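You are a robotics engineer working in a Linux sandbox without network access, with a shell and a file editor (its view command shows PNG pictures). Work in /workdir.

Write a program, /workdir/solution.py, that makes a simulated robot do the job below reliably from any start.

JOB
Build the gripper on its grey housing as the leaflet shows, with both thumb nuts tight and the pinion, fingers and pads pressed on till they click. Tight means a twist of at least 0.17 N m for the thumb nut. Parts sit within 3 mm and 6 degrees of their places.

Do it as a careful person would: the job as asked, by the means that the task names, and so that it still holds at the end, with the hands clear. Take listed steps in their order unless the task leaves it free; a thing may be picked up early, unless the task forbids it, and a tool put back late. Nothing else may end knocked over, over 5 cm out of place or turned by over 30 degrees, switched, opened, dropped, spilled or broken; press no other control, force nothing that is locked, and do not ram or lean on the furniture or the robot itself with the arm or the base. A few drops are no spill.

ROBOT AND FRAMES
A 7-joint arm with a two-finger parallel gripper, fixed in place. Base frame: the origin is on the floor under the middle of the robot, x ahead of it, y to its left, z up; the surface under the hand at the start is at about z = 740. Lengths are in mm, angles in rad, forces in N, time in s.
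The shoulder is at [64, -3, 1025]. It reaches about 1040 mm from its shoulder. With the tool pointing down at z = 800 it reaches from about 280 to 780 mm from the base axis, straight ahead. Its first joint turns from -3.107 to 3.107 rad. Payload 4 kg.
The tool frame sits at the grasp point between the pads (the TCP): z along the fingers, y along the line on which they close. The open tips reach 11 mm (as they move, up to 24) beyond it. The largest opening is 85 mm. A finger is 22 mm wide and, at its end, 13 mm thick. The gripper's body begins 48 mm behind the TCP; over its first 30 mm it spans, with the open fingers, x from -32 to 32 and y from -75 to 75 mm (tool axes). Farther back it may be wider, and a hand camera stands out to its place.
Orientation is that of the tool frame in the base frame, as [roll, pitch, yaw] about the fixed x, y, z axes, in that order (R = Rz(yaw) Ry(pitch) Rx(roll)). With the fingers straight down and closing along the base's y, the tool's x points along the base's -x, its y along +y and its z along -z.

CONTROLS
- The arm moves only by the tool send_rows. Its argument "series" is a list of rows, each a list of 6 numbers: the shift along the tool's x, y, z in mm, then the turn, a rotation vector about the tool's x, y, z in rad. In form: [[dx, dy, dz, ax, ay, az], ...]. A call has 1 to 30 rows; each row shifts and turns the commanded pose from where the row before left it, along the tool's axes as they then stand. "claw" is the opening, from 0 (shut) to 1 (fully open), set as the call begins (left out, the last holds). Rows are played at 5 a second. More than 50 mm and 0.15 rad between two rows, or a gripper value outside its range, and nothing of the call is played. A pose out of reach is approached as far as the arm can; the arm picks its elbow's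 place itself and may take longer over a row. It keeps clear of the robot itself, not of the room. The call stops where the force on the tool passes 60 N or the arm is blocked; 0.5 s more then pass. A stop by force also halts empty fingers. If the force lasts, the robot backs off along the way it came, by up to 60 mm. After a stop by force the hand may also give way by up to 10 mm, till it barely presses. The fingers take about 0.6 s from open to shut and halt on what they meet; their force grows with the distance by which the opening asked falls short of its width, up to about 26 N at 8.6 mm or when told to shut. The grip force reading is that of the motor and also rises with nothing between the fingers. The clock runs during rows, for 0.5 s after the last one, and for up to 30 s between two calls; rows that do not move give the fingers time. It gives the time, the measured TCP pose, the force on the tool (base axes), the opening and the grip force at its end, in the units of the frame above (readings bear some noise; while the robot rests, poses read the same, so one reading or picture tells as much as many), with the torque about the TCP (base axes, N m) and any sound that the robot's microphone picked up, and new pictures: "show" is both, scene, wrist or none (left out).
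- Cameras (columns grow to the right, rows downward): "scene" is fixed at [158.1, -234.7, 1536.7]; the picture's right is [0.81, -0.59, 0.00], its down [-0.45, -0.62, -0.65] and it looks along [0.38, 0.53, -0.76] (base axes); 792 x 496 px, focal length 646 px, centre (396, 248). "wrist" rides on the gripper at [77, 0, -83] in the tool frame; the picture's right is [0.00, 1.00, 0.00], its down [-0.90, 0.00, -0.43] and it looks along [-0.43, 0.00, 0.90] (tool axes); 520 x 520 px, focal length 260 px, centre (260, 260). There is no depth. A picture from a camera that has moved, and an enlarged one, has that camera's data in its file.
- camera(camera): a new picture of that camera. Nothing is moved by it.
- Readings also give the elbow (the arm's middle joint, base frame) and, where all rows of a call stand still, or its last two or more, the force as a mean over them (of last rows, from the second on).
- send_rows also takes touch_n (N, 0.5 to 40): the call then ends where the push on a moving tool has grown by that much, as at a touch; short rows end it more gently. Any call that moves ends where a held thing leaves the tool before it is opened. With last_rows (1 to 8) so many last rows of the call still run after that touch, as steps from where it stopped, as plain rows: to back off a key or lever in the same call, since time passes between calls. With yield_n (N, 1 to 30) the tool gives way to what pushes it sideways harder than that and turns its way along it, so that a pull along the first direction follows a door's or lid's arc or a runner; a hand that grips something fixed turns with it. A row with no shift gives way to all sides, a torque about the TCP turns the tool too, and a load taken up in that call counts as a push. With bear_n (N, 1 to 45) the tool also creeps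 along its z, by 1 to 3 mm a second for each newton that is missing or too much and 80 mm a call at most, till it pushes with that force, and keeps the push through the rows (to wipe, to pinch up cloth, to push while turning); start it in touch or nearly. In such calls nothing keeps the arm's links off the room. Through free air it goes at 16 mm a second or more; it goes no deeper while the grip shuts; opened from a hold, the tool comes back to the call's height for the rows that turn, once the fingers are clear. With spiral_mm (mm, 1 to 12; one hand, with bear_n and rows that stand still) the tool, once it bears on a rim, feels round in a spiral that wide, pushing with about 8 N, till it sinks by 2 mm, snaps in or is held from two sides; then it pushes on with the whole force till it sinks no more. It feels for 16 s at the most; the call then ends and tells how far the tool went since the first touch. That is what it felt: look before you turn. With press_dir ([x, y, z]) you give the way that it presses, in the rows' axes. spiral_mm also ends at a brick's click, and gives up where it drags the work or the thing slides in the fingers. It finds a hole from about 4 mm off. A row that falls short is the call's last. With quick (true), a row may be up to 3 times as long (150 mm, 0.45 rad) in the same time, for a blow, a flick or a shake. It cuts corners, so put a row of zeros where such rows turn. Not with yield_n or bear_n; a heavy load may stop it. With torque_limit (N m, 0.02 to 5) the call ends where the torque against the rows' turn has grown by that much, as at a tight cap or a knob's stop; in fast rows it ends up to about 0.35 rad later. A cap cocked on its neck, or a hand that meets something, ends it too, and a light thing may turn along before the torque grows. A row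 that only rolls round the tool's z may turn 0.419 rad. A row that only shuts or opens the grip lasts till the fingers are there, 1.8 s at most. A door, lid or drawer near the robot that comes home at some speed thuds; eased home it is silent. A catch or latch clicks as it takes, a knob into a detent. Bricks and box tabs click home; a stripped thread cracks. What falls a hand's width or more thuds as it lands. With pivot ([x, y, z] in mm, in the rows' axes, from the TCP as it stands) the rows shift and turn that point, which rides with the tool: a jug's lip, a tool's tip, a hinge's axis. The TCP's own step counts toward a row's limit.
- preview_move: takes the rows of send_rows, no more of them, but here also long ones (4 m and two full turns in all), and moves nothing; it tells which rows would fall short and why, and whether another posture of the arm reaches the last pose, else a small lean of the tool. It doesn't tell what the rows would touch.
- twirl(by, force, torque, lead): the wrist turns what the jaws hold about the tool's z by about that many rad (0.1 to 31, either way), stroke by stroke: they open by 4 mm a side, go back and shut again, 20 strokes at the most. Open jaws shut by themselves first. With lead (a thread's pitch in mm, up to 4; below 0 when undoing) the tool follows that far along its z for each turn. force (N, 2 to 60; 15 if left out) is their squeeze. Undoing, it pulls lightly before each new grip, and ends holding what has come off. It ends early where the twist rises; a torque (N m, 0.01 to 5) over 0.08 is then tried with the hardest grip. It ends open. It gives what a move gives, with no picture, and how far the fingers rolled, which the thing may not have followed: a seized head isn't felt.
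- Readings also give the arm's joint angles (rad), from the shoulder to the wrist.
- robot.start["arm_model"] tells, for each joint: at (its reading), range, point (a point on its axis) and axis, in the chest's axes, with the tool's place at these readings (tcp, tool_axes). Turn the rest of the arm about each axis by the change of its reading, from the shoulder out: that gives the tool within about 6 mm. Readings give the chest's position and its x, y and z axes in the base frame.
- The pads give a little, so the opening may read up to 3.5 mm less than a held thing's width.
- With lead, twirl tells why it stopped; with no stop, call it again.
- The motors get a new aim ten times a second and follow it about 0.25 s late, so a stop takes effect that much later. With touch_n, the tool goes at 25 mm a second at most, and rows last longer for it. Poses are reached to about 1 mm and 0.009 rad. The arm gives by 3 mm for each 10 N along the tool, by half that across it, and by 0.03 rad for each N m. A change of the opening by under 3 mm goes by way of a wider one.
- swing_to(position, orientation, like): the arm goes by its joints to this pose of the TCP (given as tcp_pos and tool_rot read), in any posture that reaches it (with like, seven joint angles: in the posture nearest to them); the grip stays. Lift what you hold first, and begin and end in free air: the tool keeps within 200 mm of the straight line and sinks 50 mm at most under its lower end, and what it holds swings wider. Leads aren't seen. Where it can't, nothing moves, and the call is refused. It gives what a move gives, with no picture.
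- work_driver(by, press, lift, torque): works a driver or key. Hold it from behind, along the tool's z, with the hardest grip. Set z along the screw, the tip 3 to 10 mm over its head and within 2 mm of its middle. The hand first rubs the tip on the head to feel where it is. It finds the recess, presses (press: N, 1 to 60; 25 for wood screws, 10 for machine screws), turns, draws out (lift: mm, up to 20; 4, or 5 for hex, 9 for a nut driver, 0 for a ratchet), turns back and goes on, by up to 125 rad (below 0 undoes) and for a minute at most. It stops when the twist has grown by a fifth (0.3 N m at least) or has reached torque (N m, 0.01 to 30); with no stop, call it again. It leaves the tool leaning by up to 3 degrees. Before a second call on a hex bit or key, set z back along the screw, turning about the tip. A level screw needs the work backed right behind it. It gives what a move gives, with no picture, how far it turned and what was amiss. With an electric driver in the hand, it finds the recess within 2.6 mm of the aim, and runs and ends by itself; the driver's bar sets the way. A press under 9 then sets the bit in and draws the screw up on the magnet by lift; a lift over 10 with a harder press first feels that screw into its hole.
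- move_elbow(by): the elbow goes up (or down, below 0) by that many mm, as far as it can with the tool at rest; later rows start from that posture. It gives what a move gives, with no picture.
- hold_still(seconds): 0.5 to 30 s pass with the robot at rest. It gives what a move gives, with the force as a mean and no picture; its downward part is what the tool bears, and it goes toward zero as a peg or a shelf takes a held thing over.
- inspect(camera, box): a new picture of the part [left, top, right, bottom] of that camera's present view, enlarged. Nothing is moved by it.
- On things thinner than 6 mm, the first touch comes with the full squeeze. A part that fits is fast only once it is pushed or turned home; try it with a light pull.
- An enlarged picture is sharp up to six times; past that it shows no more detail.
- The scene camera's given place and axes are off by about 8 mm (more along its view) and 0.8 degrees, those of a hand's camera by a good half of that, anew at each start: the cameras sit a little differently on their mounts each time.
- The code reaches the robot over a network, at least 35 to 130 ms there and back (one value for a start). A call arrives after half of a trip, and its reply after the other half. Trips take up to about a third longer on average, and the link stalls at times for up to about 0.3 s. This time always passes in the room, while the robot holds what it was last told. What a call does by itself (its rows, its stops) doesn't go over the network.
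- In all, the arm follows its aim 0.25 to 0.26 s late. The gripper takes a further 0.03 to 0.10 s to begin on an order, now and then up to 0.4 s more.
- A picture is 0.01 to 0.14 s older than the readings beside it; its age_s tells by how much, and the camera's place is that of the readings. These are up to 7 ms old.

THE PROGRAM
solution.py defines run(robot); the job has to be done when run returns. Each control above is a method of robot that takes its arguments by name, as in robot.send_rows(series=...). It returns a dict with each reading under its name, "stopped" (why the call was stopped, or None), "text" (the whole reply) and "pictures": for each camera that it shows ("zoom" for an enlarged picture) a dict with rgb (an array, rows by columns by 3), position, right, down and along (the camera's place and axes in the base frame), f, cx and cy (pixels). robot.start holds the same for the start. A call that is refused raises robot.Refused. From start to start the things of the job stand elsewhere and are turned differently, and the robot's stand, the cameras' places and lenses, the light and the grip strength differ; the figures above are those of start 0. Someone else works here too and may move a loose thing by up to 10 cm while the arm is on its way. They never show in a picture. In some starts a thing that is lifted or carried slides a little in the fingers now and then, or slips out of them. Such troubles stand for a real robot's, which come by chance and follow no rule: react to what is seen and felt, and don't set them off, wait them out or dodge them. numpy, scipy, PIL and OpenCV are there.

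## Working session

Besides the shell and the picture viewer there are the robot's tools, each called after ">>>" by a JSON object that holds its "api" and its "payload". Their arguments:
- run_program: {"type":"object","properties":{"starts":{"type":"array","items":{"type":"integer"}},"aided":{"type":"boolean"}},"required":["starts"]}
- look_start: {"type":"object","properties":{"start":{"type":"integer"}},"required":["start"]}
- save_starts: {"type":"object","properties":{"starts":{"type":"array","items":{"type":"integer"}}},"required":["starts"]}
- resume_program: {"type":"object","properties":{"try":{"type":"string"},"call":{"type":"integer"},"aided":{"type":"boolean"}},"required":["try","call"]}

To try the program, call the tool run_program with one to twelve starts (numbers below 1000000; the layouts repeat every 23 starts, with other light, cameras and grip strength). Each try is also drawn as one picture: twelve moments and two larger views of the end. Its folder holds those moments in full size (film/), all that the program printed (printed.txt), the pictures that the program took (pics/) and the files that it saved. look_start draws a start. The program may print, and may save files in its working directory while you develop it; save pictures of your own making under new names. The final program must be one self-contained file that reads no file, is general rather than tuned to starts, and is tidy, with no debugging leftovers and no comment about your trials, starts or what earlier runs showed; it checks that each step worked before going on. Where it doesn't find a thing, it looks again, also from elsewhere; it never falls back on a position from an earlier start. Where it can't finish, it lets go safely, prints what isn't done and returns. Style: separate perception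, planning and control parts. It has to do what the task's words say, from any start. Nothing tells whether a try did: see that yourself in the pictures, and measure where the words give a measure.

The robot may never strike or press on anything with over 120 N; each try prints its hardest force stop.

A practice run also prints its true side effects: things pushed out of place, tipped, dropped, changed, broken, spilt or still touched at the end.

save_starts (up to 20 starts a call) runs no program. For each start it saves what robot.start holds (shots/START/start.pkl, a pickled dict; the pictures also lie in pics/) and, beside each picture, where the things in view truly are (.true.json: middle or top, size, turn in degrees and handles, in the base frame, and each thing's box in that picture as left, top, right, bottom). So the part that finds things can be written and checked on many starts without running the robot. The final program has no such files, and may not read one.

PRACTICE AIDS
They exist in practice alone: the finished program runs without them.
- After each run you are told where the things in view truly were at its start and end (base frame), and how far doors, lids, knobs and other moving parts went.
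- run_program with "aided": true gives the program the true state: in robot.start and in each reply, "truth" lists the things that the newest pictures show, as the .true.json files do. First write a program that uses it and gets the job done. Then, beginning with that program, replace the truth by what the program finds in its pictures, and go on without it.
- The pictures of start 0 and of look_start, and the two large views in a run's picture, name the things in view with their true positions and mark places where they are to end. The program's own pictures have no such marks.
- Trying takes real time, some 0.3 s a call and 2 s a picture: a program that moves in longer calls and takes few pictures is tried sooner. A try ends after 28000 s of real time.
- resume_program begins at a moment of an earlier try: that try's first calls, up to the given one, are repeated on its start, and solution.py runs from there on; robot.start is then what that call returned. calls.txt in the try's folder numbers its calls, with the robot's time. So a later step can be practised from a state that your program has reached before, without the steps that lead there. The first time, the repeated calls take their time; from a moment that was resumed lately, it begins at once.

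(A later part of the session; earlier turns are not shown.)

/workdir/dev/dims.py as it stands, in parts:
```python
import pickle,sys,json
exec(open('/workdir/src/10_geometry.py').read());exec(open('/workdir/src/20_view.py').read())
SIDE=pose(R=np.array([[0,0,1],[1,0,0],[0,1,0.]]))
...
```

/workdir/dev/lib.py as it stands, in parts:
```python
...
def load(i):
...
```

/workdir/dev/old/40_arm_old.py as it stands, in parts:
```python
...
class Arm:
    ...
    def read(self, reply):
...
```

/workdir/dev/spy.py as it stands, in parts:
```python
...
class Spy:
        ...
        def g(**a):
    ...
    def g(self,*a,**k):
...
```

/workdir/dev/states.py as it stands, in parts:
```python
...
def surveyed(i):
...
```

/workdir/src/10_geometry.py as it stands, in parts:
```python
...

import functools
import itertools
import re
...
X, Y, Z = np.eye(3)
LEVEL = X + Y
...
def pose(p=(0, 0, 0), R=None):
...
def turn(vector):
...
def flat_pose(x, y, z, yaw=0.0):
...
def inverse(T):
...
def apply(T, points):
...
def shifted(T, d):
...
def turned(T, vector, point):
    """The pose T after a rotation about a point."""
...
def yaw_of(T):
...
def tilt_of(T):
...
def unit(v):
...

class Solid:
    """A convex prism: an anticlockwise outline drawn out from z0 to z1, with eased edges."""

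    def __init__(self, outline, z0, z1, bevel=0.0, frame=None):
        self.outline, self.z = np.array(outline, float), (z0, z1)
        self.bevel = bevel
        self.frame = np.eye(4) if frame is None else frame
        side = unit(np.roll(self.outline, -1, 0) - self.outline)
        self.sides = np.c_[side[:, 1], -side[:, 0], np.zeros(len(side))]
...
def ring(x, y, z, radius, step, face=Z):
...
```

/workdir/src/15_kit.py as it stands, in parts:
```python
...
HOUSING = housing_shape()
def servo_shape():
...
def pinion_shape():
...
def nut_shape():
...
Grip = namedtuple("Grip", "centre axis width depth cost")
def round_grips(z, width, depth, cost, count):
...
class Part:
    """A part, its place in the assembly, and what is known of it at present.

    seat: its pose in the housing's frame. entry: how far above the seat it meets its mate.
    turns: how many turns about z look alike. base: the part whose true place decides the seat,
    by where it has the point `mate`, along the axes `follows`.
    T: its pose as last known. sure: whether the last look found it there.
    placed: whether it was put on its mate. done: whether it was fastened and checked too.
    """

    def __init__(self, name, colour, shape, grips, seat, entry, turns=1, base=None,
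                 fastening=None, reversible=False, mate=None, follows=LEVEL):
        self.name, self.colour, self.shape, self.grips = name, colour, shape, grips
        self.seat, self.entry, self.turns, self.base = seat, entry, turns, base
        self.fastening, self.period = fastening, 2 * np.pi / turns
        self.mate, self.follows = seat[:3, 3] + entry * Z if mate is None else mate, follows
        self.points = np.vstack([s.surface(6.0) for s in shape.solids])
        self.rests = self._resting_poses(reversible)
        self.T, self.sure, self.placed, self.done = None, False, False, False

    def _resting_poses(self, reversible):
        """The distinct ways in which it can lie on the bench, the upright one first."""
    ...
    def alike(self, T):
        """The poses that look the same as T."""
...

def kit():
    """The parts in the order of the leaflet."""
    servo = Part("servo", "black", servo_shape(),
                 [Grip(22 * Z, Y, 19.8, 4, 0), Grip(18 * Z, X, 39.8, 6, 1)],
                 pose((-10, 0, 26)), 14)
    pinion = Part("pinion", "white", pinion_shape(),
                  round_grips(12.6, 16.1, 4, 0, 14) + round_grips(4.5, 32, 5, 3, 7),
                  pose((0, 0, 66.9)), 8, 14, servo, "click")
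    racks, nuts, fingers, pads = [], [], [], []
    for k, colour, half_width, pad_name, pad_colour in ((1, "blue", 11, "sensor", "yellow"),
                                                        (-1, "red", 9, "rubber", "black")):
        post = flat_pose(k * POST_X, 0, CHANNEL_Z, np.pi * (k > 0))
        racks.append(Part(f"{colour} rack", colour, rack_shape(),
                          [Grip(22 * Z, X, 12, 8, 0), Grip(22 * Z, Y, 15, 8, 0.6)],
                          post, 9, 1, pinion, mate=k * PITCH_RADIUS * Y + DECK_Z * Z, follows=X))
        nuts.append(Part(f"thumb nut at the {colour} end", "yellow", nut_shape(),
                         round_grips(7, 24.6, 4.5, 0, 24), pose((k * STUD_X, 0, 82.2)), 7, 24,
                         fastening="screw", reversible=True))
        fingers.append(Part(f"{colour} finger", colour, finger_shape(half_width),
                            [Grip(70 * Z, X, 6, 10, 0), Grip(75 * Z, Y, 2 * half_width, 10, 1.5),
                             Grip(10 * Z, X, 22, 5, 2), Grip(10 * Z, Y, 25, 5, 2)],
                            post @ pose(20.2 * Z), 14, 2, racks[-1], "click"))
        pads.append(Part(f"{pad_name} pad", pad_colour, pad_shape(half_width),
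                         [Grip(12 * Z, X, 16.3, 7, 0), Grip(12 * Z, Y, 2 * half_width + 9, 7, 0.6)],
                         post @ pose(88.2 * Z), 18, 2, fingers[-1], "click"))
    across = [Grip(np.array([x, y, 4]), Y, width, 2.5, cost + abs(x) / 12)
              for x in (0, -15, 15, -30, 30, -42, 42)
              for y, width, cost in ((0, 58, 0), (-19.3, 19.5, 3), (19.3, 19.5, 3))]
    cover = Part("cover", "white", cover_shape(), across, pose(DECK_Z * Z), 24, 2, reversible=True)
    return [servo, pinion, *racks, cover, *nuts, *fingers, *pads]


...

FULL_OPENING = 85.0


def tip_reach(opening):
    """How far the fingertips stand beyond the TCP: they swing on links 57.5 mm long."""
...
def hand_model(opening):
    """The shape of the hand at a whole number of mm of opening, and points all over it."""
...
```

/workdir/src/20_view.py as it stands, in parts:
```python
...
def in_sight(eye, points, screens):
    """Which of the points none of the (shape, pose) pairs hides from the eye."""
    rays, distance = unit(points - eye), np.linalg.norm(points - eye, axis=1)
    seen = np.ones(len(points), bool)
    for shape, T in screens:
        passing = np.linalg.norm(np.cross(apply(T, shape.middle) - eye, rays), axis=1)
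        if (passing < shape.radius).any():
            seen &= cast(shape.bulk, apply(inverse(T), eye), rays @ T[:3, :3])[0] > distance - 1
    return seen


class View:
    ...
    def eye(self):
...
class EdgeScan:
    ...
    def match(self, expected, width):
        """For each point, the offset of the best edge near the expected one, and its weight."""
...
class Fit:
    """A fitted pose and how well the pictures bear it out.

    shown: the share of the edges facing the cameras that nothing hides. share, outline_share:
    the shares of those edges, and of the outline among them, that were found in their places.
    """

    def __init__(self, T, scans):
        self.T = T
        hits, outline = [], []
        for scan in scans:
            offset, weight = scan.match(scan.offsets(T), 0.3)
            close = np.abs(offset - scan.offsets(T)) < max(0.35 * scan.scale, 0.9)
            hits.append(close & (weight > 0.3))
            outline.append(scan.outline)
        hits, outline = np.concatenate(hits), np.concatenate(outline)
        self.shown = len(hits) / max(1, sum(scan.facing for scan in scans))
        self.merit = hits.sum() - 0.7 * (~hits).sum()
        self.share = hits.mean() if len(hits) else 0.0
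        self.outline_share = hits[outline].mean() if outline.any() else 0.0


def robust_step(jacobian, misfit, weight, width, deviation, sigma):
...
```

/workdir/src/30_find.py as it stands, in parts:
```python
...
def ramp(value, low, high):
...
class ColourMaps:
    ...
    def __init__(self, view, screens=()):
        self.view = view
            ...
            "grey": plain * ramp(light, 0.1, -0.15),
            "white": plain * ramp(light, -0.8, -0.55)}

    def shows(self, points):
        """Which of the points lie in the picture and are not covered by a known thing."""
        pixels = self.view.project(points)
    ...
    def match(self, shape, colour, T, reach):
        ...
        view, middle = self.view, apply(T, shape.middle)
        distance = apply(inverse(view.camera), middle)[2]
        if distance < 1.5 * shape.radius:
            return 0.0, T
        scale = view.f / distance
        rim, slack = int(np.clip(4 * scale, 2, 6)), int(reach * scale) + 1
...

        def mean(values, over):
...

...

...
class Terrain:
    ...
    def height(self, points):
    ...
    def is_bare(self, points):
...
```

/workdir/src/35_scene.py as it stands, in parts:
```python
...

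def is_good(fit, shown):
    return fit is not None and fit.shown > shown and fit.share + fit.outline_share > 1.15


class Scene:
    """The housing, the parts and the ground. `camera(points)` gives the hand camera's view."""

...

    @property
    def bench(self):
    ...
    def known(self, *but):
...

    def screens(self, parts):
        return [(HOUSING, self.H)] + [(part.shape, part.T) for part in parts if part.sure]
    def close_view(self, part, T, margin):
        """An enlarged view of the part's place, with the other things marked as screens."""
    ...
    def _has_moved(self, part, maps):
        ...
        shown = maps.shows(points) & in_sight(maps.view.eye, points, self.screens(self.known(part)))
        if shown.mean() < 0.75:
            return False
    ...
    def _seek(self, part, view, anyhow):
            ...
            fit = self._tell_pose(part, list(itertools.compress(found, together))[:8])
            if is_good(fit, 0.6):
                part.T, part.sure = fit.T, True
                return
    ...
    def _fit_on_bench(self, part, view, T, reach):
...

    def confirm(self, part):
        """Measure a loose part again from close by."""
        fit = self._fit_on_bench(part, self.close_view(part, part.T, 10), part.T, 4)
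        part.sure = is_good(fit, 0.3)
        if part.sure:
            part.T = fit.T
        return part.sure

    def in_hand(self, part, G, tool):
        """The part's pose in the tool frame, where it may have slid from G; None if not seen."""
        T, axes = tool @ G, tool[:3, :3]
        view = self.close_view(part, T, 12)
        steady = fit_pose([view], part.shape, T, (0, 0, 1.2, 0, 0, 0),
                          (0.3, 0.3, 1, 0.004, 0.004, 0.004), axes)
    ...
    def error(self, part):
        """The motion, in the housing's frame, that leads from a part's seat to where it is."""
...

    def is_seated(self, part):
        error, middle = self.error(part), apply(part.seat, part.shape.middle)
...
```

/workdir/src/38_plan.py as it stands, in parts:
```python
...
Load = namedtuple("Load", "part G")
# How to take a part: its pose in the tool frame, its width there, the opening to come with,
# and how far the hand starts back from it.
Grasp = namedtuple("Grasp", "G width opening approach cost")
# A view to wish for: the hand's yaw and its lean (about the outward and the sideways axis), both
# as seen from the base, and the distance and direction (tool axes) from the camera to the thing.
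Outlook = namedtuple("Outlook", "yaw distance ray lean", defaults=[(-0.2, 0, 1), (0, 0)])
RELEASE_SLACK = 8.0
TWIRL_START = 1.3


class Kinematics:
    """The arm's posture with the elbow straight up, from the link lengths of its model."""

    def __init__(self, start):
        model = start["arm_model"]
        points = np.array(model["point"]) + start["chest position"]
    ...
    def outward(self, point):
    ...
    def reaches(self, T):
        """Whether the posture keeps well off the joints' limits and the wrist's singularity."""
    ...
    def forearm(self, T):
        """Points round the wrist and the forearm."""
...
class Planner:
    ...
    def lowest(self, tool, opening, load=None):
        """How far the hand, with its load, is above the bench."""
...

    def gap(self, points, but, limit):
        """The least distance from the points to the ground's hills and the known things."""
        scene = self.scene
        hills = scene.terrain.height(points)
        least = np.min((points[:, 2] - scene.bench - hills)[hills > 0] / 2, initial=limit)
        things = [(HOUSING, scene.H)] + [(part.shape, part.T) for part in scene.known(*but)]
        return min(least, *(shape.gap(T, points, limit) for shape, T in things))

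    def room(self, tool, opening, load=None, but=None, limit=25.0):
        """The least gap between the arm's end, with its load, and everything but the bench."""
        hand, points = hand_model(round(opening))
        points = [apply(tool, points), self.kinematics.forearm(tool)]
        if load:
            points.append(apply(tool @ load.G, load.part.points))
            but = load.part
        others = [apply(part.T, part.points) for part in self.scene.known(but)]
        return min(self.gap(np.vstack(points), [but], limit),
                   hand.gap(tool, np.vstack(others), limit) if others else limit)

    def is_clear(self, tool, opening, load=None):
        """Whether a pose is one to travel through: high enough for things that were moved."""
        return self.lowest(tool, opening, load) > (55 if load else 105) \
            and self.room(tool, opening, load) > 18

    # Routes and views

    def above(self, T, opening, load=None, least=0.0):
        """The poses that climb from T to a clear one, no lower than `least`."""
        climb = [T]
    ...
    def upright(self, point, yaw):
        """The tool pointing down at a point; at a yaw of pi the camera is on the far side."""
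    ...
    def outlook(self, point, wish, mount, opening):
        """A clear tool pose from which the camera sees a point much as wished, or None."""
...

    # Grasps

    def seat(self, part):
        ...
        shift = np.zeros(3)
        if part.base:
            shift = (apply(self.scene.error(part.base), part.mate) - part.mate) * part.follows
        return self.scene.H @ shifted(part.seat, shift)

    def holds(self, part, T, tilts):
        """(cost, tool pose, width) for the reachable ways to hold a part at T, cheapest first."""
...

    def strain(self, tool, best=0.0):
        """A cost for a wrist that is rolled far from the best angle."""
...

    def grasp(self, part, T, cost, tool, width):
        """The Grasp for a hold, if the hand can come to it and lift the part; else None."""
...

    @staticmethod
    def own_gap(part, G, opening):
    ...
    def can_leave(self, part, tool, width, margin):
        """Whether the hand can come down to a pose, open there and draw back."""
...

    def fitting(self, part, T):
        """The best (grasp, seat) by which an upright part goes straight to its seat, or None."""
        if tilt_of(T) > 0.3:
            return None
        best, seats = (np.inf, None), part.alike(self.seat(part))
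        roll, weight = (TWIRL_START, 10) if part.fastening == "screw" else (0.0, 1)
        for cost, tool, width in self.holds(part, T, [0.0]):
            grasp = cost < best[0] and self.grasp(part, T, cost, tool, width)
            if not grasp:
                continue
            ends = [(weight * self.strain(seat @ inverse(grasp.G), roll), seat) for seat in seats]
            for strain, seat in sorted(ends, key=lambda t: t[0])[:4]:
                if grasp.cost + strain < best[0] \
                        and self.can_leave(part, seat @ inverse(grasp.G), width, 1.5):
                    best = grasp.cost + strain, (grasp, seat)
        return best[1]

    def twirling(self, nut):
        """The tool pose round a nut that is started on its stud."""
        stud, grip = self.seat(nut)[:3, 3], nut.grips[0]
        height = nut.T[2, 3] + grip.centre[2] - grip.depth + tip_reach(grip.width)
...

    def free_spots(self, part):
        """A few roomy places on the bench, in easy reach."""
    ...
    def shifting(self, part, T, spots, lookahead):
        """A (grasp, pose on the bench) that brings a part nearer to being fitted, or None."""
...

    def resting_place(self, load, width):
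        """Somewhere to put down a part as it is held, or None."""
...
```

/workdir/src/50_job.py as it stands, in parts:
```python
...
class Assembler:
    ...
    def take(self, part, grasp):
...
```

```bash
cd /workdir; grep -h "tell servo" runs/022_start18/log.txt | cut -c1-150; cat runs/02[12]*/log.txt | grep -E "^  tell" | python3 -c "
import sys,re,collections
d=collections.defaultdict(list)
for l in sys.stdin:
    m=re.match(r'  tell (.*?) (\d\.\d\d)/(\d\.\d\d)/(\d\.\d\d)',l)
    if m: d[m[1][:9]].append((round(float(m[2])+float(m[3]),2),float(m[4])))
for k,v in d.items(): print(k,' '.join(f'{a}'+('' if b>.6 else '*') for a,b in sorted(v) if a>0.7))
"; ls runs/021_start12/pics/*wrist.png | tr '\n' ' '; python3 dev/mont.py 4 400 $(ls runs/022_start18/d*tell_servo.jpg) $(ls runs/021_start12/pics/*wrist.png | tail -9) runs/021_start12/d*terrain.jpg
```

```text
  tell servo 0.95/0.90/0.47 n=2 0.1s ([775.6, 187.9, 764.7], 75, 0) [128, 101] d007_tell_servo
  tell servo 0.30/0.88/0.83 n=2 0.1s ([618.7, 80.5, 764.7], 90, 0) [-58, -35] d008_tell_servo
cover 1.31 1.32 1.36 1.58 1.62 1.68 1.69 1.9 1.92 1.92 1.94 1.94 1.95 1.95 1.96 1.98 1.98
blue rack 1.27 1.3 1.35 1.38 1.41 1.44 1.5 1.54 1.55 1.57 1.57 1.58* 1.6 1.64 1.69* 1.73 1.75 1.86 1.97
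red rack 1.06 1.34 1.37 1.38 1.41 1.46 1.47 1.5 1.51 1.54 1.56 1.62 1.62 1.65 1.67 1.72 1.77 1.82
blue fing 1.35 1.45* 1.46 1.49 1.58 1.6 1.6 1.62 1.69 1.71 1.71 1.72 1.73 1.74 1.78 1.81 1.81 1.83
red finge 1.37 1.41 1.47 1.54 1.55 1.55 1.56 1.59 1.61* 1.63 1.66 1.67 1.69 1.7 1.73 1.76 1.77 1.79
servo 0.71 0.82* 0.83 0.85 0.86 0.88 0.89* 0.89 1.02 1.08 1.15 1.18 1.49 1.55 1.62 1.63 1.66 1.68 1.71 1.73 1.73 1.84* 1.84 1.85* 1.85 1.87 1.88 1.89 1.89 1.9
sensor pa 1.61 1.63 1.64 1.65 1.66 1.68 1.69 1.71 1.76 1.78 1.82 1.82 1.84 1.87 1.93 1.96 1.98
rubber pa 0.71 0.73 0.79 0.87 0.9 0.93* 0.96 1.34 1.41 1.46 1.51 1.54 1.58 1.59 1.62 1.64 1.65 1.65 1.67 1.68 1.76 1.83 1.83 1.87
pinion 1.4 1.46 1.48 1.52 1.52 1.53 1.54 1.56 1.57 1.58 1.58 1.6 1.64 1.69 1.7 1.72 1.73
thumb nut 0.74 0.78 1.01 1.02 1.04 1.05 1.06 1.07 1.09 1.24 1.27 1.28 1.28 1.28 1.3 1.32 1.35 1.35 1.36 1.38 1.4 1.41 1.42 1.42 1.43 1.43 1.43 1.44 1.45 1.47 1.47 1.56 1.57 1.58 1.6 1.64 1.65 1.75 1.76 1.76 1.79 1.87 1.89
runs/021_start12/pics/000_wrist.png runs/021_start12/pics/004_wrist.png runs/021_start12/pics/025_wrist.png runs/021_start12/pics/039_wrist.png runs/021_start12/pics/049_wrist.png runs/021_start12/pics/057_wrist.png runs/021_start12/pics/061_wrist.png runs/021_start12/pics/064_wrist.png runs/021_start12/pics/067_wrist.png runs/021_start12/pics/071_wrist.png runs/021_start12/pics/074_wrist.png (1600, 1200)
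```

View /workdir/pics/m0.png

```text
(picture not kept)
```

```bash
cd /workdir/dev; cat > tplan.py <<'E'
from states import *
def fix(i,sc,t):
    if i==18: sc.parts[0].T=flat_pose(776,188,sc.bench,np.radians(75))
    if i==12: sc.parts[6].T=flat_pose(293,-197,sc.bench,0); sc.parts[6].sure=True
if __name__=='__main__':
  for i in map(int,sys.argv[1:]):
    sc,pl,st,t,D=surveyed(i); fix(i,sc,t); out=[]; t0=time.time()
    for part in sc.parts:
        f=pl.fitting(part,part.T); s=''
        if not f:
            t1=time.time(); g=pl.shifting(part,part.T,pl.free_spots(part),True)
            s=f'[SHIFT r={np.linalg.norm((part.place-pl.kinematics.shoulder)[:2]):.0f} at {np.round(apply(inverse(sc.H),part.place)[:2])} '+(f'tilt {round(180-np.degrees(tilt_of(part.T@inverse(g[0].G))))} w{g[0].width} c{g[0].cost:.1f}' if g else 'NONE')+f' {time.time()-t1:.0f}s]'
        if s or f[0].cost>3: out.append(f'{part.name[:9]}{s} '+(f'{f[0].width:.0f}/{f[0].cost:.1f}' if f else ''))
        part.T=sc.H@part.seat; part.placed=part.sure=True
    print(i,f'{time.time()-t0:.0f}s',' | '.join(out),flush=True)
E
(python3 tplan.py 0 1 2 3 4 5 6 7 8 9 10 11 > /tmp/a.txt 2>&1 & python3 tplan.py 12 13 14 15 16 17 18 19 20 21 22 > /tmp/b.txt 2>&1; wait); cat /tmp/a.txt /tmp/b.txt
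```

```text
0 3s pinion[SHIFT r=740 at [-219.   84.] tilt 12 w32 c4.3 1s] 
1 17s servo[SHIFT r=582 at [-119.    2.] tilt 12 w39.8 c2.4 0s]  | cover[SHIFT r=669 at [-17.  85.] NONE 14s]  | blue fing[SHIFT r=739 at [-43. 159.] tilt 12 w22 c1.9 0s]  | sensor pa[SHIFT r=762 at [ 92. 161.] tilt 12 w31 c1.0 0s] 
2 1s 
3 0s red finge[SHIFT r=792 at [-320.   66.] tilt 24 w6 c0.9 0s] 
4 1s servo[SHIFT r=736 at [-333.   68.] tilt 12 w19.8 c0.5 0s]  | rubber pa[SHIFT r=728 at [-88. 186.] tilt 12 w27 c1.0 0s] 
5 0s pinion[SHIFT r=777 at [-297.  118.] tilt 12 w32 c4.3 0s] 
6 2s pinion[SHIFT r=841 at [-341.  169.] tilt 24 w32 c5.1 0s]  | rubber pa[SHIFT r=514 at [-74. -57.] tilt 12 w27 c3.1 1s] 
7 1s red finge[SHIFT r=852 at [-266.  165.] tilt 34 w6 c1.2 0s]  | rubber pa[SHIFT r=568 at [-94. -62.] tilt 12 w16.3 c2.4 0s] 
8 14s cover[SHIFT r=578 at [-14.  86.] NONE 13s] 
9 6s pinion[SHIFT r=656 at [-42.  59.] NONE 4s]  | cover[SHIFT r=775 at [-147.  145.] NONE 0s]  | blue fing[SHIFT r=713 at [-198.   48.] tilt 12 w22 c1.9 0s] 
10 2s blue rack[SHIFT r=429 at [ -19. -106.] tilt 12 w15 c3.4 0s]  | cover[SHIFT r=607 at [  3. 105.] tilt 0 w19.5 c3.9 1s] 
11 4s blue rack[SHIFT r=762 at [139. 171.] tilt 12 w12 c0.4 0s]  | thumb nut[SHIFT r=546 at [104. -42.] tilt 12 w24.6 c2.6 2s]  | rubber pa[SHIFT r=757 at [-284.  116.] tilt 12 w16.3 c0.4 0s] 
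12 8s servo[SHIFT r=446 at [125. -83.] tilt 0 w39.8 c1.0 1s]  | blue rack[SHIFT r=702 at [314. 148.] tilt 12 w12 c0.5 0s]  | thumb nut[SHIFT r=570 at [-111.  -12.] tilt 12 w24.6 c2.8 3s]  | blue fing[SHIFT r=615 at [-67.  54.] NONE 2s]  | rubber pa[SHIFT r=829 at [-312.  173.] tilt 24 w16.3 c0.9 0s] 
13 0s thumb nut[SHIFT r=248 at [ 188. -216.] tilt 12 w24.6 c0.7 0s]  | red finge[SHIFT r=801 at [-332.  118.] tilt 56 w6 c2.1 0s] 
14 1s pinion[SHIFT r=781 at [-157.  248.] tilt 12 w32 c4.3 0s]  | red finge[SHIFT r=712 at [-287.   84.] tilt 12 w6 c0.4 0s] 
15 0s red rack[SHIFT r=712 at [-202.   71.] tilt 24 w12 c1.0 0s] 
16 1s servo[SHIFT r=750 at [-160.  156.] tilt 12 w39.8 c1.4 0s] 
17 1s cover 58/3.6
18 5s servo[SHIFT r=740 at [-168.  204.] tilt 12 w19.8 c2.7 0s]  | cover 58/4.5 | thumb nut[SHIFT r=571 at [74. 57.] tilt 12 w24.6 c1.4 2s] 
19 3s red rack[SHIFT r=745 at [-363.   64.] tilt 12 w12 c0.6 0s]  | red finge[SHIFT r=782 at [-204.  172.] tilt 24 w6 c0.9 0s]  | rubber pa[SHIFT r=525 at [ 55. -56.] NONE 2s] 
20 1s servo[SHIFT r=768 at [139. 206.] tilt 12 w39.8 c1.4 0s]  | red rack[SHIFT r=824 at [-250.  147.] tilt 24 w12 c0.8 0s]  | cover 58/5.0 | sensor pa[SHIFT r=511 at [ 77. -59.] tilt 12 w16.3 c0.4 0s] 
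21 3s cover[SHIFT r=680 at [69. 98.] tilt 0 w19.5 c5.5 1s]  | blue fing[SHIFT r=755 at [300. 118.] tilt 24 w6 c1.0 0s] 
22 1s cover[SHIFT r=844 at [232. 144.] NONE 0s]  | red finge[SHIFT r=727 at [100.  86.] tilt 12 w6 c0.5 0s]  | sensor pa[SHIFT r=726 at [-94. 151.] tilt 12 w16.3 c0.5 0s] 
```

```bash
cd /workdir; cp -r src dev/old/src_v1; python3 - <<'E'
def sub(p,a,b,cnt=1):
    s=open(p).read(); assert a in s,(p,a); open(p,'w').write(s.replace(a,b,cnt))
def between(p,a,b,new):
    s=open(p).read(); i=s.index(a); j=s.index(b,i) if b else len(s); open(p,'w').write(s[:i]+new+s[j:])
g='src/10_geometry.py'
sub(g,"import functools\n","import contextlib\nimport functools\n")
sub(g,'''class Solid:''','''def distance(A, B):
    return np.linalg.norm((A - B)[:3, 3])


def is_near(A, B, shift, angle):
    return distance(A, B) < shift and np.trace(A[:3, :3].T @ B[:3, :3]) > 1 + 2 * np.cos(angle)


class Solid:''')
k='src/15_kit.py'
sub(k,'''    placed: whether it was put on its mate. done: whether it was fastened and checked too.
''','''    placed: whether it was put on its mate. done: whether it was fastened and checked too.
    doubts: poses that a closer look did not bear out. mishaps: grasps that failed on it.
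''')
sub(k,'''        self.T, self.sure, self.placed, self.done = None, False, False, False
''','''        self.T, self.sure, self.placed, self.done = None, False, False, False
        self.doubts, self.mishaps = [], []
''')
between(k,'def kit():','    racks, nuts, fingers','''def box_grips(z, widths, depth, costs):
    return [Grip(z * Z, axis, width, depth, cost) for axis, width, cost in zip((X, Y), widths, costs)]


def kit():
    """The parts in the order of the leaflet."""
    servo = Part("servo", "black", servo_shape(),
                 box_grips(22, (39.8, 19.8), 4, (1, 0)) + box_grips(28, (39.8, 19.8), 1, (3, 2)),
                 pose((-10, 0, 26)), 14)
    pinion = Part("pinion", "white", pinion_shape(),
                  round_grips(12.6, 16.1, 4, 0, 24) + round_grips(13.4, 16.1, 0.5, 1.5, 24)
                  + round_grips(4.5, 32, 5, 3, 14), pose((0, 0, 66.9)), 8, 14, servo, "click")
''')
sub(k,'''[Grip(22 * Z, X, 12, 8, 0), Grip(22 * Z, Y, 15, 8, 0.6)],''','''box_grips(22, (12, 15), 8, (0, 0.6)) + box_grips(27, (12, 15), 3, (2, 3)),''')
sub(k,'''"yellow", nut_shape()''','''"brass", nut_shape()''')
sub(k,'''[Grip(70 * Z, X, 6, 10, 0), Grip(75 * Z, Y, 2 * half_width, 10, 1.5),
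                             Grip(10 * Z, X, 22, 5, 2), Grip(10 * Z, Y, 25, 5, 2)],''','''box_grips(72, (6, 2 * half_width), 9, (0, 1.5))
                            + box_grips(80, (6, 2 * half_width), 3, (2.5, 3))
                            + box_grips(10, (22, 25), 5, (2, 2)),''')
sub(k,'''[Grip(12 * Z, X, 16.3, 7, 0), Grip(12 * Z, Y, 2 * half_width + 9, 7, 0.6)],''','''box_grips(12, (16.3, 2 * half_width + 9), 7, (0, 0.6))
                         + box_grips(17, (16.3, 2 * half_width + 9), 2, (2, 2.5)),''')
sub(k,"FULL_OPENING = 85.0\n","FULL_OPENING = 85.0\nEYE = np.array([77.0, 0.0, -83.0])\n")
f='src/30_find.py'
sub(f,'''            "white": plain * ramp(light, -0.8, -0.55)}
''','''            "white": plain * ramp(light, -0.8, -0.55)}
        glare = ramp(view.rgb[..., :2].min(2).astype(np.float32), 215, 240) * ramp(red, 0.05, 0.15)
        self.maps["brass"] = np.maximum(self.maps["yellow"], glare)
''')
v='src/20_view.py'
sub(v,'''    rays, distance = unit(points - eye), np.linalg.norm(points - eye, axis=1)''','''    rays, ranges = unit(points - eye), np.linalg.norm(points - eye, axis=1)''')
sub(v,"[0] > distance - 1","[0] > ranges - 1")
sub(v,'''        self.outline_share = hits[outline].mean() if outline.any() else 0.0
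''','''        self.outline_share = hits[outline].mean() if outline.any() else 0.0
        self.quality = min((self.share + self.outline_share) / 2, self.share + 0.1)
''')
sub(v,'''of those edges, and of the outline among them, that were found in their places.
''','''of those edges, and of the outline among them, that were found in their places.
    quality: both in one figure.
''')
s=open(f).read()
s=s.replace('''        distance = apply(inverse(view.camera), middle)[2]
        if distance < 1.5 * shape.radius:
            return 0.0, T
        scale = view.f / distance''','''        depth = apply(inverse(view.camera), middle)[2]
        if depth < 1.5 * shape.radius:
            return 0.0, T
        scale = view.f / depth''')
open(f,'w').write(s)

c='src/35_scene.py'
between(c,'def is_good(','class Scene:','''def is_good(fit):
    """Whether a fit proves a pose: the less there was to see, the better it has to be."""
    return fit is not None and fit.quality > 0.58 + 0.75 * max(0.0, 0.65 - fit.shown)


''')
sub(c,'''    def screens(self, parts):''','''    @contextlib.contextmanager
    def supposing(self, fitted=(), absent=()):
        """The scene as it would be with some parts on their seats and some taken away."""
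        kept = [(part.T, part.placed) for part in self.parts]
        for part in fitted:
            part.T, part.placed = self.H @ part.seat, True
        for part in absent:
            part.T = None
        try:
            yield
        finally:
            for part, state in zip(self.parts, kept):
                part.T, part.placed = state

    def on_bench(self, part):
        return apply(part.T, part.shape.corners)[:, 2].min() < self.bench + 1

    def screens(self, parts):''')
sub(c,'''        if shown.mean() < 0.75:''','''        if shown.mean() < 0.75 or not self.on_bench(part):''')
sub(c,'''            if is_good(fit, 0.6):
''','''            doubted = fit and fit.quality < 0.78 and any(
                is_near(T, doubt, 8, 0.3) for T in part.alike(fit.T) for doubt in part.doubts)
            if is_good(fit) and not doubted:
''')
between(c,'    def confirm(self, part):','    def in_hand(','''    def confirm(self, part):
        """Measure a loose part again from close by; None if too little of it shows to tell."""
        fit = self._fit_on_bench(part, self.close_view(part, part.T, 10), part.T, 4)
        if fit is None or fit.shown < 0.25:
            return None
        part.sure = fit.quality > 0.58
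        if part.sure:
            part.T = fit.T
        else:
            part.doubts.append(part.T)
        return part.sure

''')
sub(c,'''    def is_seated(self, part):''','''    def is_on_mate(self, part):
        """Whether a part stands over its seat, no higher than where it meets its mate."""
        shift = apply(self.error(part), part.seat[:3, 3]) - part.seat[:3, 3]
        return tilt_of(part.T) < 0.1 and np.hypot(*shift[:2]) < 3 and -3 < shift[2] < part.entry + 1

    def is_seated(self, part):''')

p='src/38_plan.py'
between(p,'# How to take a part','# A view to wish','''# A way to hold a part: the tool's pose, and the part's once the fingers have closed on it.
Hold = namedtuple("Hold", "cost tool width closed")
# How to take a part: its pose in the tool frame before and after the fingers close, its width
# there, the opening to come with, and how far the hand starts back from it.
Grasp = namedtuple("Grasp", "before G width opening approach cost")
# A grasp, and the pose to which it brings the part.
Move = namedtuple("Move", "grasp end")
''')
sub(p,'''TWIRL_START = 1.3
''','''TWIRL_START = 1.3
LOOSE_BERTH = 3.0
AWKWARD = 6.5
TILTS = np.radians([0, 7, -7, 14, -14, 24, -24, 34, -34, 45, -45, 56, -56])
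# How the closing fingers may slide (mm) or turn (rad) a part that can't be held where it lies.
NUDGES = [(k * slide, k * skew) for slide, skew in ((6, 0), (12, 0), (0, 0.25), (0, 0.5))
          for k in (1, -1)]
''')
between(p,'    def gap(self, points, but, limit):','    def is_clear(','''    def gap(self, points, but, limit):
        """The least distance from the points to the ground's hills and the known things."""
        scene = self.scene
        hills = scene.terrain.height(points)
        least = np.min((points[:, 2] - scene.bench - hills)[hills > 0] / 2, initial=limit)
        least = HOUSING.gap(scene.H, points, least)
        for part in scene.known(but):
            berth = 0 if part.placed else LOOSE_BERTH
            least = part.shape.gap(part.T, points, least + berth) - berth
        return least

    def room(self, tool, opening, load=None, but=None, limit=25.0):
        """The least gap between the arm's end, with its load, and everything but the bench."""
        hand, points = hand_model(round(opening))
        points = [apply(tool, points), self.kinematics.forearm(tool)]
        if load:
            points.append(apply(tool @ load.G, load.part.points))
            but = load.part
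        least = self.gap(np.vstack(points), but, limit)
        others = [apply(part.T, part.points) for part in self.scene.known(but)]
        return hand.gap(tool, np.vstack(others), least) if others else least

    def sight(self, part, T, eye):
        """The share of a part at T that no other thing hides from an eye."""
        screens = self.scene.screens(self.scene.known(part))
        return in_sight(eye, apply(T, part.points[::len(part.points) // 40 + 1]), screens).mean()

''')
sub(p,'''    # Grasps
''','''    def best_outlook(self, part, mount, opening):
        """The tool pose from which a loose part shows best, or None."""
        wishes = [Outlook(np.pi + yaw, 220 + part.shape.radius, (-0.3, 0, 1))
                  for yaw in (0, 1.1, -1.1, 2.2, -2.2)]
        best = 0.0, None
        for wish in wishes:
            T = self.outlook(part.place, wish, mount, opening)
            share = 0.0 if T is None else self.sight(part, part.T, apply(T, EYE))
            if share > 0.9:
                return T
            best = max(best, (share, T), key=lambda t: t[0])
        return best[1]

    # Grasps
''')
sub(p,"        if part.base:\n","        if part.base and part.base.placed:\n")
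between(p,'    def holds(self, part, T, tilts):','    def strain(','''    def holds(self, part, T, tilts, nudges=((0, 0),)):
        """The reachable ways to hold a part that is at T, cheapest first."""
        found = []
        for grip, (slide, skew) in itertools.product(part.grips, nudges):
            centre, axis = apply(T, grip.centre), T[:3, :3] @ grip.axis
            closed = shifted(turned(T, Z * skew, centre), slide * unit(axis * LEVEL))
            if abs(axis[2]) > 0.3 or not self.may_nudge(part, T, closed, grip.width, slide, skew):
                continue
            for sign, tilt in itertools.product((1, -1), tilts):
                y = sign * closed[:3, :3] @ grip.axis
                z = turn(y * tilt) @ (-closed[:3, 2] if tilt_of(T) < 0.3 else unit(y * y[2] - Z))
                tool = pose(apply(closed, grip.centre) - z * (tip_reach(grip.width) - grip.depth),
                            np.array([np.cross(y, z), y, z]).T)
                lift = max(0.0, 1.6 - self.lowest(tool, grip.width))
                tool = shifted(tool, Z * lift)
                if lift < 9 and self.kinematics.reaches(tool):
                    cost = grip.cost + 2 * abs(tilt) + 5 * abs(y[2]) + 0.2 * lift \\
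                        + 0.1 * abs(slide) + 3 * abs(skew) + self.strain(tool)
                    found.append(Hold(cost, tool, grip.width, closed))
        return sorted(found, key=lambda hold: hold.cost)

    def may_nudge(self, part, T, closed, width, slide, skew):
        """Whether the closing fingers catch the part low enough, and move it only into the free."""
        if closed is T or not (slide or skew):
            return True
        before, after = apply(T, part.points), apply(closed, part.points)
        return not (skew and part.turns > 2 and tilt_of(T) < 0.3) and width + 2 * abs(slide) < 70 \\
            and tip_reach(width) - tip_reach(width + 2 * abs(slide)) < 3 \\
            and np.linalg.norm(after - before, axis=1).max() < 13 \\
            and self.gap(after, part, 1) >= self.gap(before, part, 1) - 0.5

''')
between(p,'    def grasp(self, part, T, cost','    @staticmethod','''    def grasp(self, part, T, hold):
        """The Grasp for a hold, if the hand can come to it and lift the part; else None."""
        cost, tool, width, closed = hold
        before, G = inverse(tool) @ T, inverse(tool) @ closed
        if self.room(tool, width + 5, but=part, limit=2) < 2 or self.own_gap(part, G, width) < -1.5:
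            return None
        top = apply(T, part.shape.corners)[:, 2].max() - self.scene.bench
        approach = np.clip((top + 8 - self.lowest(tool, width)) / -tool[2, 2], 22, 60)
        way = [tool @ pose(-Z * back) for back in np.linspace(0, approach, 4)]
        lifts = [shifted(tool, rise * Z) for rise in (12, 25, 50)]
        if not all(map(self.kinematics.reaches, (way[-1], lifts[1]))) \\
                or any(self.room(L, width, Load(part, G), limit=1) < -0.5 for L in lifts):
            return None
        span = width + 2 * abs((before - G)[1, 3]) + 22 * abs(np.sin(yaw_of(closed @ inverse(T))))
        margin, opening = max((self.margin(part, before, way, span + slack), span + slack)
                              for slack in (14, 9, 6))
        if margin < 2:
            return None
        hidden = self.sight(part, T, apply(way[-1], EYE)) < 0.35
        failures = sum(is_near(before, other, 6, 0.2) for other in part.mishaps)
        return Grasp(before, G, width, opening, approach,
                     cost + (8 - margin) / 2 + 1.5 * hidden + 2.5 * failures)

    def margin(self, part, before, way, opening):
        """By how much, up to 8 mm, the open hand may stray on its way to a part."""
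        if opening > FULL_OPENING or self.lowest(way[0], opening) < 0.8:
            return 0.0
        return min(1.5 * self.own_gap(part, before, opening) + 0.5,
                   *(self.room(T, opening, but=part, limit=8) for T in way))

''')
between(p,'    def fitting(self, part, T):','    def twirling(','''    def fitting(self, part, T):
        """The best Move by which an upright part goes straight to its seat, or None."""
        if tilt_of(T) > 0.3:
            return None
        least, best, seats = AWKWARD, None, part.alike(self.seat(part))
        if T is part.T and self.scene.is_on_mate(part):
            least, seats = np.inf, [max(seats, key=lambda seat: np.trace(inverse(seat) @ T))]
        roll, weight = (TWIRL_START, 10) if part.fastening == "screw" else (0.0, 1)
        for hold in self.holds(part, T, [0.0]):
            grasp = hold.cost < least and self.grasp(part, T, hold)
            if not grasp:
                continue
            ends = [(weight * self.strain(seat @ inverse(grasp.G), roll), seat) for seat in seats]
            for strain, seat in sorted(ends, key=lambda t: t[0])[:4]:
                if grasp.cost + strain < least \\
                        and self.can_leave(part, seat @ inverse(grasp.G), hold.width, 1.5):
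                    least, best = grasp.cost + strain, Move(grasp, seat)
        return best

''')
between(p,'    def free_spots(self, part):','    def resting_place(','''    def free_spots(self, part, avoid=()):
        """A few roomy places on the bench, in easy reach and well away from the parts `avoid`."""
        scene, shoulder = self.scene, self.kinematics.shoulder * LEVEL + Z * self.scene.bench
        ahead = self.kinematics.outward(scene.H[:3, 3])
        patch = ring(0, 0, 0, 30, 10)[:, :3]
        spots = []
        for radius, angle in itertools.product(range(340, 660, 25), np.arange(-0.9, 0.91, 0.05)):
            spot = shoulder + radius * turn(Z * angle) @ ahead
            if scene.terrain.is_bare(spot + patch).mean() > 0.85 \\
                    and not scene.terrain.height(spot + 3 * patch).any() \\
                    and all(np.linalg.norm(spot - other.place) > 190 for other in avoid):
                room = self.gap(spot + 10 * Z[None], part, 70 + part.shape.radius)
                away = np.linalg.norm(spot - part.place)
                spots.append((room - 0.12 * away - 0.15 * abs(radius - 490), spot))
        chosen = []
        for _, spot in sorted(spots, key=lambda t: -t[0]):
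            if len(chosen) < 5 and all(np.linalg.norm(spot - other) > 70 for other in chosen):
                chosen.append(spot)
        return chosen

    def stands_free(self, part, T):
        points = apply(T, part.points)
        return self.gap(points, part, 15) >= 15 and self.scene.terrain.is_bare(points).mean() > 0.8

    def shifts(self, part, T, holds, spots, lookahead):
        """Moves over the bench that bring a part nearer to being fitted, the most useful first.

        A part that lies wrong is turned a quarter towards upright. With lookahead, it may also
        go to any place from which the next move can be made.
        """
        def turns_left(P):
            return round(tilt_of(P) / (np.pi / 2))

        def helps(end):
            if not turns_left(end):
                return self.fitting(part, end)
            return any(self.shifts(part, end, self.holds(part, end, TILTS), spots[:2], False))

        grasps = functools.cache(lambda i: self.grasp(part, T, holds[i]))
        for rest in sorted(part.rests, key=turns_left):
            gain = turns_left(T) - turns_left(rest)
            if gain < 0 or not (gain or lookahead):
                continue
            ends = [flat_pose(*spot, yaw) @ rest
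                    for spot in spots for yaw in np.arange(0, 2 * np.pi, np.pi / 8)]
            is_free = functools.cache(lambda k: self.stands_free(part, ends[k]))
            is_useful = functools.cache(lambda k: bool(gain or helps(ends[k])))
            for i, (_, tool, width, closed) in enumerate(holds if ends else []):
                grip = inverse(closed) @ tool
                if (rest @ grip)[2, 2] > -0.5 or self.lowest(ends[0] @ grip, width) < 1.0 \\
                        or not grasps(i):
                    continue
                for k in sorted(range(len(ends)), key=lambda k: k // 16 + self.strain(ends[k] @ grip)):
                    if self.kinematics.reaches(ends[k] @ grip) and is_free(k) \\
                            and self.can_leave(part, ends[k] @ grip, width, 8) and is_useful(k):
                        yield gain, Move(grasps(i), ends[k])
                        break

    def shifting(self, part, avoid=()):
        """The best Move over the bench for a part, nudging it if need be; or None."""
        spots, options = self.free_spots(part, avoid), []
        for nudges in ([(0, 0)], NUDGES):
            holds = self.holds(part, part.T, TILTS, nudges)
            options += itertools.islice(self.shifts(part, part.T, holds, spots, True), 8)
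            if any(move.grasp.cost < AWKWARD - 2 for _, move in options):
                break
        return min(options, key=lambda t: t[1].grasp.cost - 4 * t[0], default=(0, None))[1]

    def blocker(self, part, move, waiting):
        """The loose neighbour to take away first, if that makes the part much easier to take."""
        near = [other for other in self.scene.known(part, *waiting)
                if not other.placed and np.linalg.norm(other.place - part.place) < 260]
        if not near or move and move.grasp.cost < AWKWARD:
            return None
        with self.scene.supposing(absent=near):
            better = self.fitting(part, part.T) or self.shifting(part)
        if not better or move and better.grasp.cost > move.grasp.cost - 1.5:
            return None
        tool = part.T @ inverse(better.grasp.before)
        hand, _ = hand_model(round(better.grasp.opening))
        return min(near, key=lambda other: hand.gap(tool, apply(other.T, other.points), 300))

    def hemmed_in(self):
        """The parts so near the housing that they couldn't be fitted from there in their turn."""
        scene, found = self.scene, []
        for i, part in enumerate(scene.parts):
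            if part.sure and HOUSING.gap(scene.H, apply(part.T, part.points), 40) < 40:
                with scene.supposing(fitted=scene.parts[:i]):
                    found += [] if self.fitting(part, part.T) else [part]
        return found

''')
sub(p,"self.gap(after, part, 1) >= self.gap(before, part, 1) - 0.5","self.gap(after, part, 1) >= self.gap(before, part, 1) - 0.5")
sub(p,"        if closed is T or not (slide or skew):","        if not (slide or skew):")
E
cat > dev/tplan.py <<'E'
from states import *
def fix(i,sc,t):
    if i==18: sc.parts[0].T=flat_pose(776,188,sc.bench,np.radians(75))
    if i==12: sc.parts[6].T=flat_pose(293,-197,sc.bench,0); sc.parts[6].sure=True
def shift(sc,pl,part,waiting=()):
    t1=time.time(); g=pl.shifting(part,waiting); b=pl.blocker(part,g,waiting)
    if b: return f'<{part.name[:9]} blocked ({g and round(g.grasp.cost,1)})>'+shift(sc,pl,b,waiting+(part,))
    s=f'[{part.name[:9]} r={np.linalg.norm((part.place-pl.kinematics.shoulder)[:2]):.0f} '
    if g:
        n=inverse(g.grasp.before)@g.grasp.G
        s+=f'tilt{round(180-np.degrees(tilt_of(part.T@inverse(g[0].G))))} w{g[0].width} o{g[0].opening:.0f} c{g[0].cost:.1f}'+(f' nudge{distance(n,np.eye(4)):.0f}/{yaw_of(n):.2f}' if not is_near(n,np.eye(4),.1,.01) else ''); part.T=g.end
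    else: s+='NONE'
    return s+f' {time.time()-t1:.0f}s]'
if __name__=='__main__':
  for i in map(int,sys.argv[1:]):
    sc,pl,st,t,D=surveyed(i); fix(i,sc,t); out=[]; t0=time.time()
    for part in pl.hemmed_in(): out.append('early'+shift(sc,pl,part))
    for part in sc.parts:
        for k in range(4):
            f=pl.fitting(part,part.T)
            if f: break
            out.append(shift(sc,pl,part))
            if 'NONE' in out[-1]: break
        if not f or f[0].cost>3.5: out.append(f'{part.name[:9]} '+(f'{f[0].width:.0f}/{f[0].cost:.1f}' if f else 'FAIL'))
        part.T=sc.H@part.seat; part.placed=part.sure=True
    print(i,f'{time.time()-t0:.0f}s',' '.join(out),flush=True)
E
cd dev; (python3 tplan.py 0 1 2 3 4 5 6 7 8 9 10 11 > /tmp/a.txt 2>&1 & python3 tplan.py 12 13 14 15 16 17 18 19 20 21 22 > /tmp/b.txt 2>&1; wait); cat /tmp/a.txt /tmp/b.txt
```

```text
0 9s [pinion r=740 tilt7 w16.1 o30 c2.8 6s]
1 8s early[servo r=582 tilt14 w39.8 o54 c1.9 1s] early[cover r=669 tilt14 w19.5 o26 c5.9 3s] [blue fing r=739 tilt7 w22 o36 c1.7 1s] [sensor pa r=762 tilt14 w31 o45 c1.1 1s]
2 2s 
3 2s [red finge r=792 tilt24 w6 o20 c0.9 0s]
4 2s [servo r=736 tilt14 w19.8 o34 c0.6 0s] [rubber pa r=728 tilt14 w27 o41 c1.1 0s]
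5 9s [pinion r=777 tilt14 w16.1 o30 c2.8 7s]
6 12s early<rubber pa blocked (None)>[servo r=551 tilt0 w19.8 o34 c0.1 0s] [pinion r=841 tilt24 w16.1 o30 c4.2 7s] [rubber pa r=514 tilt14 w27 o36 c2.5 1s]
7 3s early[rubber pa r=568 tilt14 w16.3 o30 c2.4 1s] [red finge r=852 tilt34 w6 o20 c1.2 0s]
8 3s early[cover r=578 tilt0 w19.5 o26 c5.1 1s]
9 3s [cover r=775 tilt24 w19.5 o49 c7.7 nudge12/-0.00 2s] [blue fing r=713 tilt7 w22 o36 c1.7 0s]
10 4s early[cover r=607 tilt0 w58 o64 c1.9 1s]
11 6s early[cover r=702 tilt0 w19.5 o37 c5.3 nudge6/-0.00 2s] early[thumb nut r=546 tilt7 w24.6 o39 c3.0 1s] [blue rack r=762 tilt7 w12 o26 c0.2 0s] [rubber pa r=757 tilt7 w16.3 o30 c0.2 0s]
12 7s early[servo r=446 tilt0 w39.8 o54 c1.0 1s] early[thumb nut r=570 tilt14 w24.6 o39 c2.6 2s] [blue rack r=702 tilt24 w12 o26 c1.1 1s] blue fing 6/5.3 [rubber pa r=829 tilt24 w16.3 o30 c0.9 1s]
13 7s early[cover r=627 tilt0 w19.5 o37 c5.4 nudge6/0.00 3s] [thumb nut r=248 tilt7 w24.6 o39 c0.3 1s] [red finge r=801 tilt56 w6 o20 c2.1 1s]
14 11s [pinion r=781 tilt14 w16.1 o30 c2.8 8s] [red finge r=712 tilt7 w6 o20 c0.2 1s]
15 3s [red rack r=712 tilt24 w12 o26 c1.1 1s]
16 16s early[cover r=443 NONE 5s] [servo r=750 tilt7 w39.8 o54 c1.2 0s] [cover r=443 NONE 8s] cover FAIL
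17 2s 
18 3s early[thumb nut r=571 tilt14 w24.6 o39 c0.8 1s] [servo r=740 tilt7 w39.8 o54 c1.3 0s] cover 58/3.9
19 17s early[cover r=679 NONE 4s] early[rubber pa r=525 tilt14 w27 o46 c4.0 nudge0/-0.25 2s] [red rack r=745 tilt24 w12 o26 c1.1 1s] [cover r=679 NONE 7s] cover FAIL [red finge r=782 tilt24 w6 o20 c0.9 1s]
20 4s early[cover r=679 tilt0 w19.5 o37 c5.4 nudge6/-0.00 2s] [servo r=768 tilt14 w39.8 o54 c1.5 0s] [red rack r=824 tilt24 w12 o26 c0.8 0s] sensor pa 16/5.9
21 3s early[cover r=680 tilt0 w19.5 o26 c4.9 1s] [blue fing r=755 tilt24 w6 o20 c1.0 0s]
22 4s early[red finge r=727 tilt7 w6 o20 c0.3 0s] [cover r=844 tilt45 w19.5 o37 c8.4 nudge6/-0.00 2s] [sensor pa r=726 tilt7 w16.3 o30 c0.3 0s]
```

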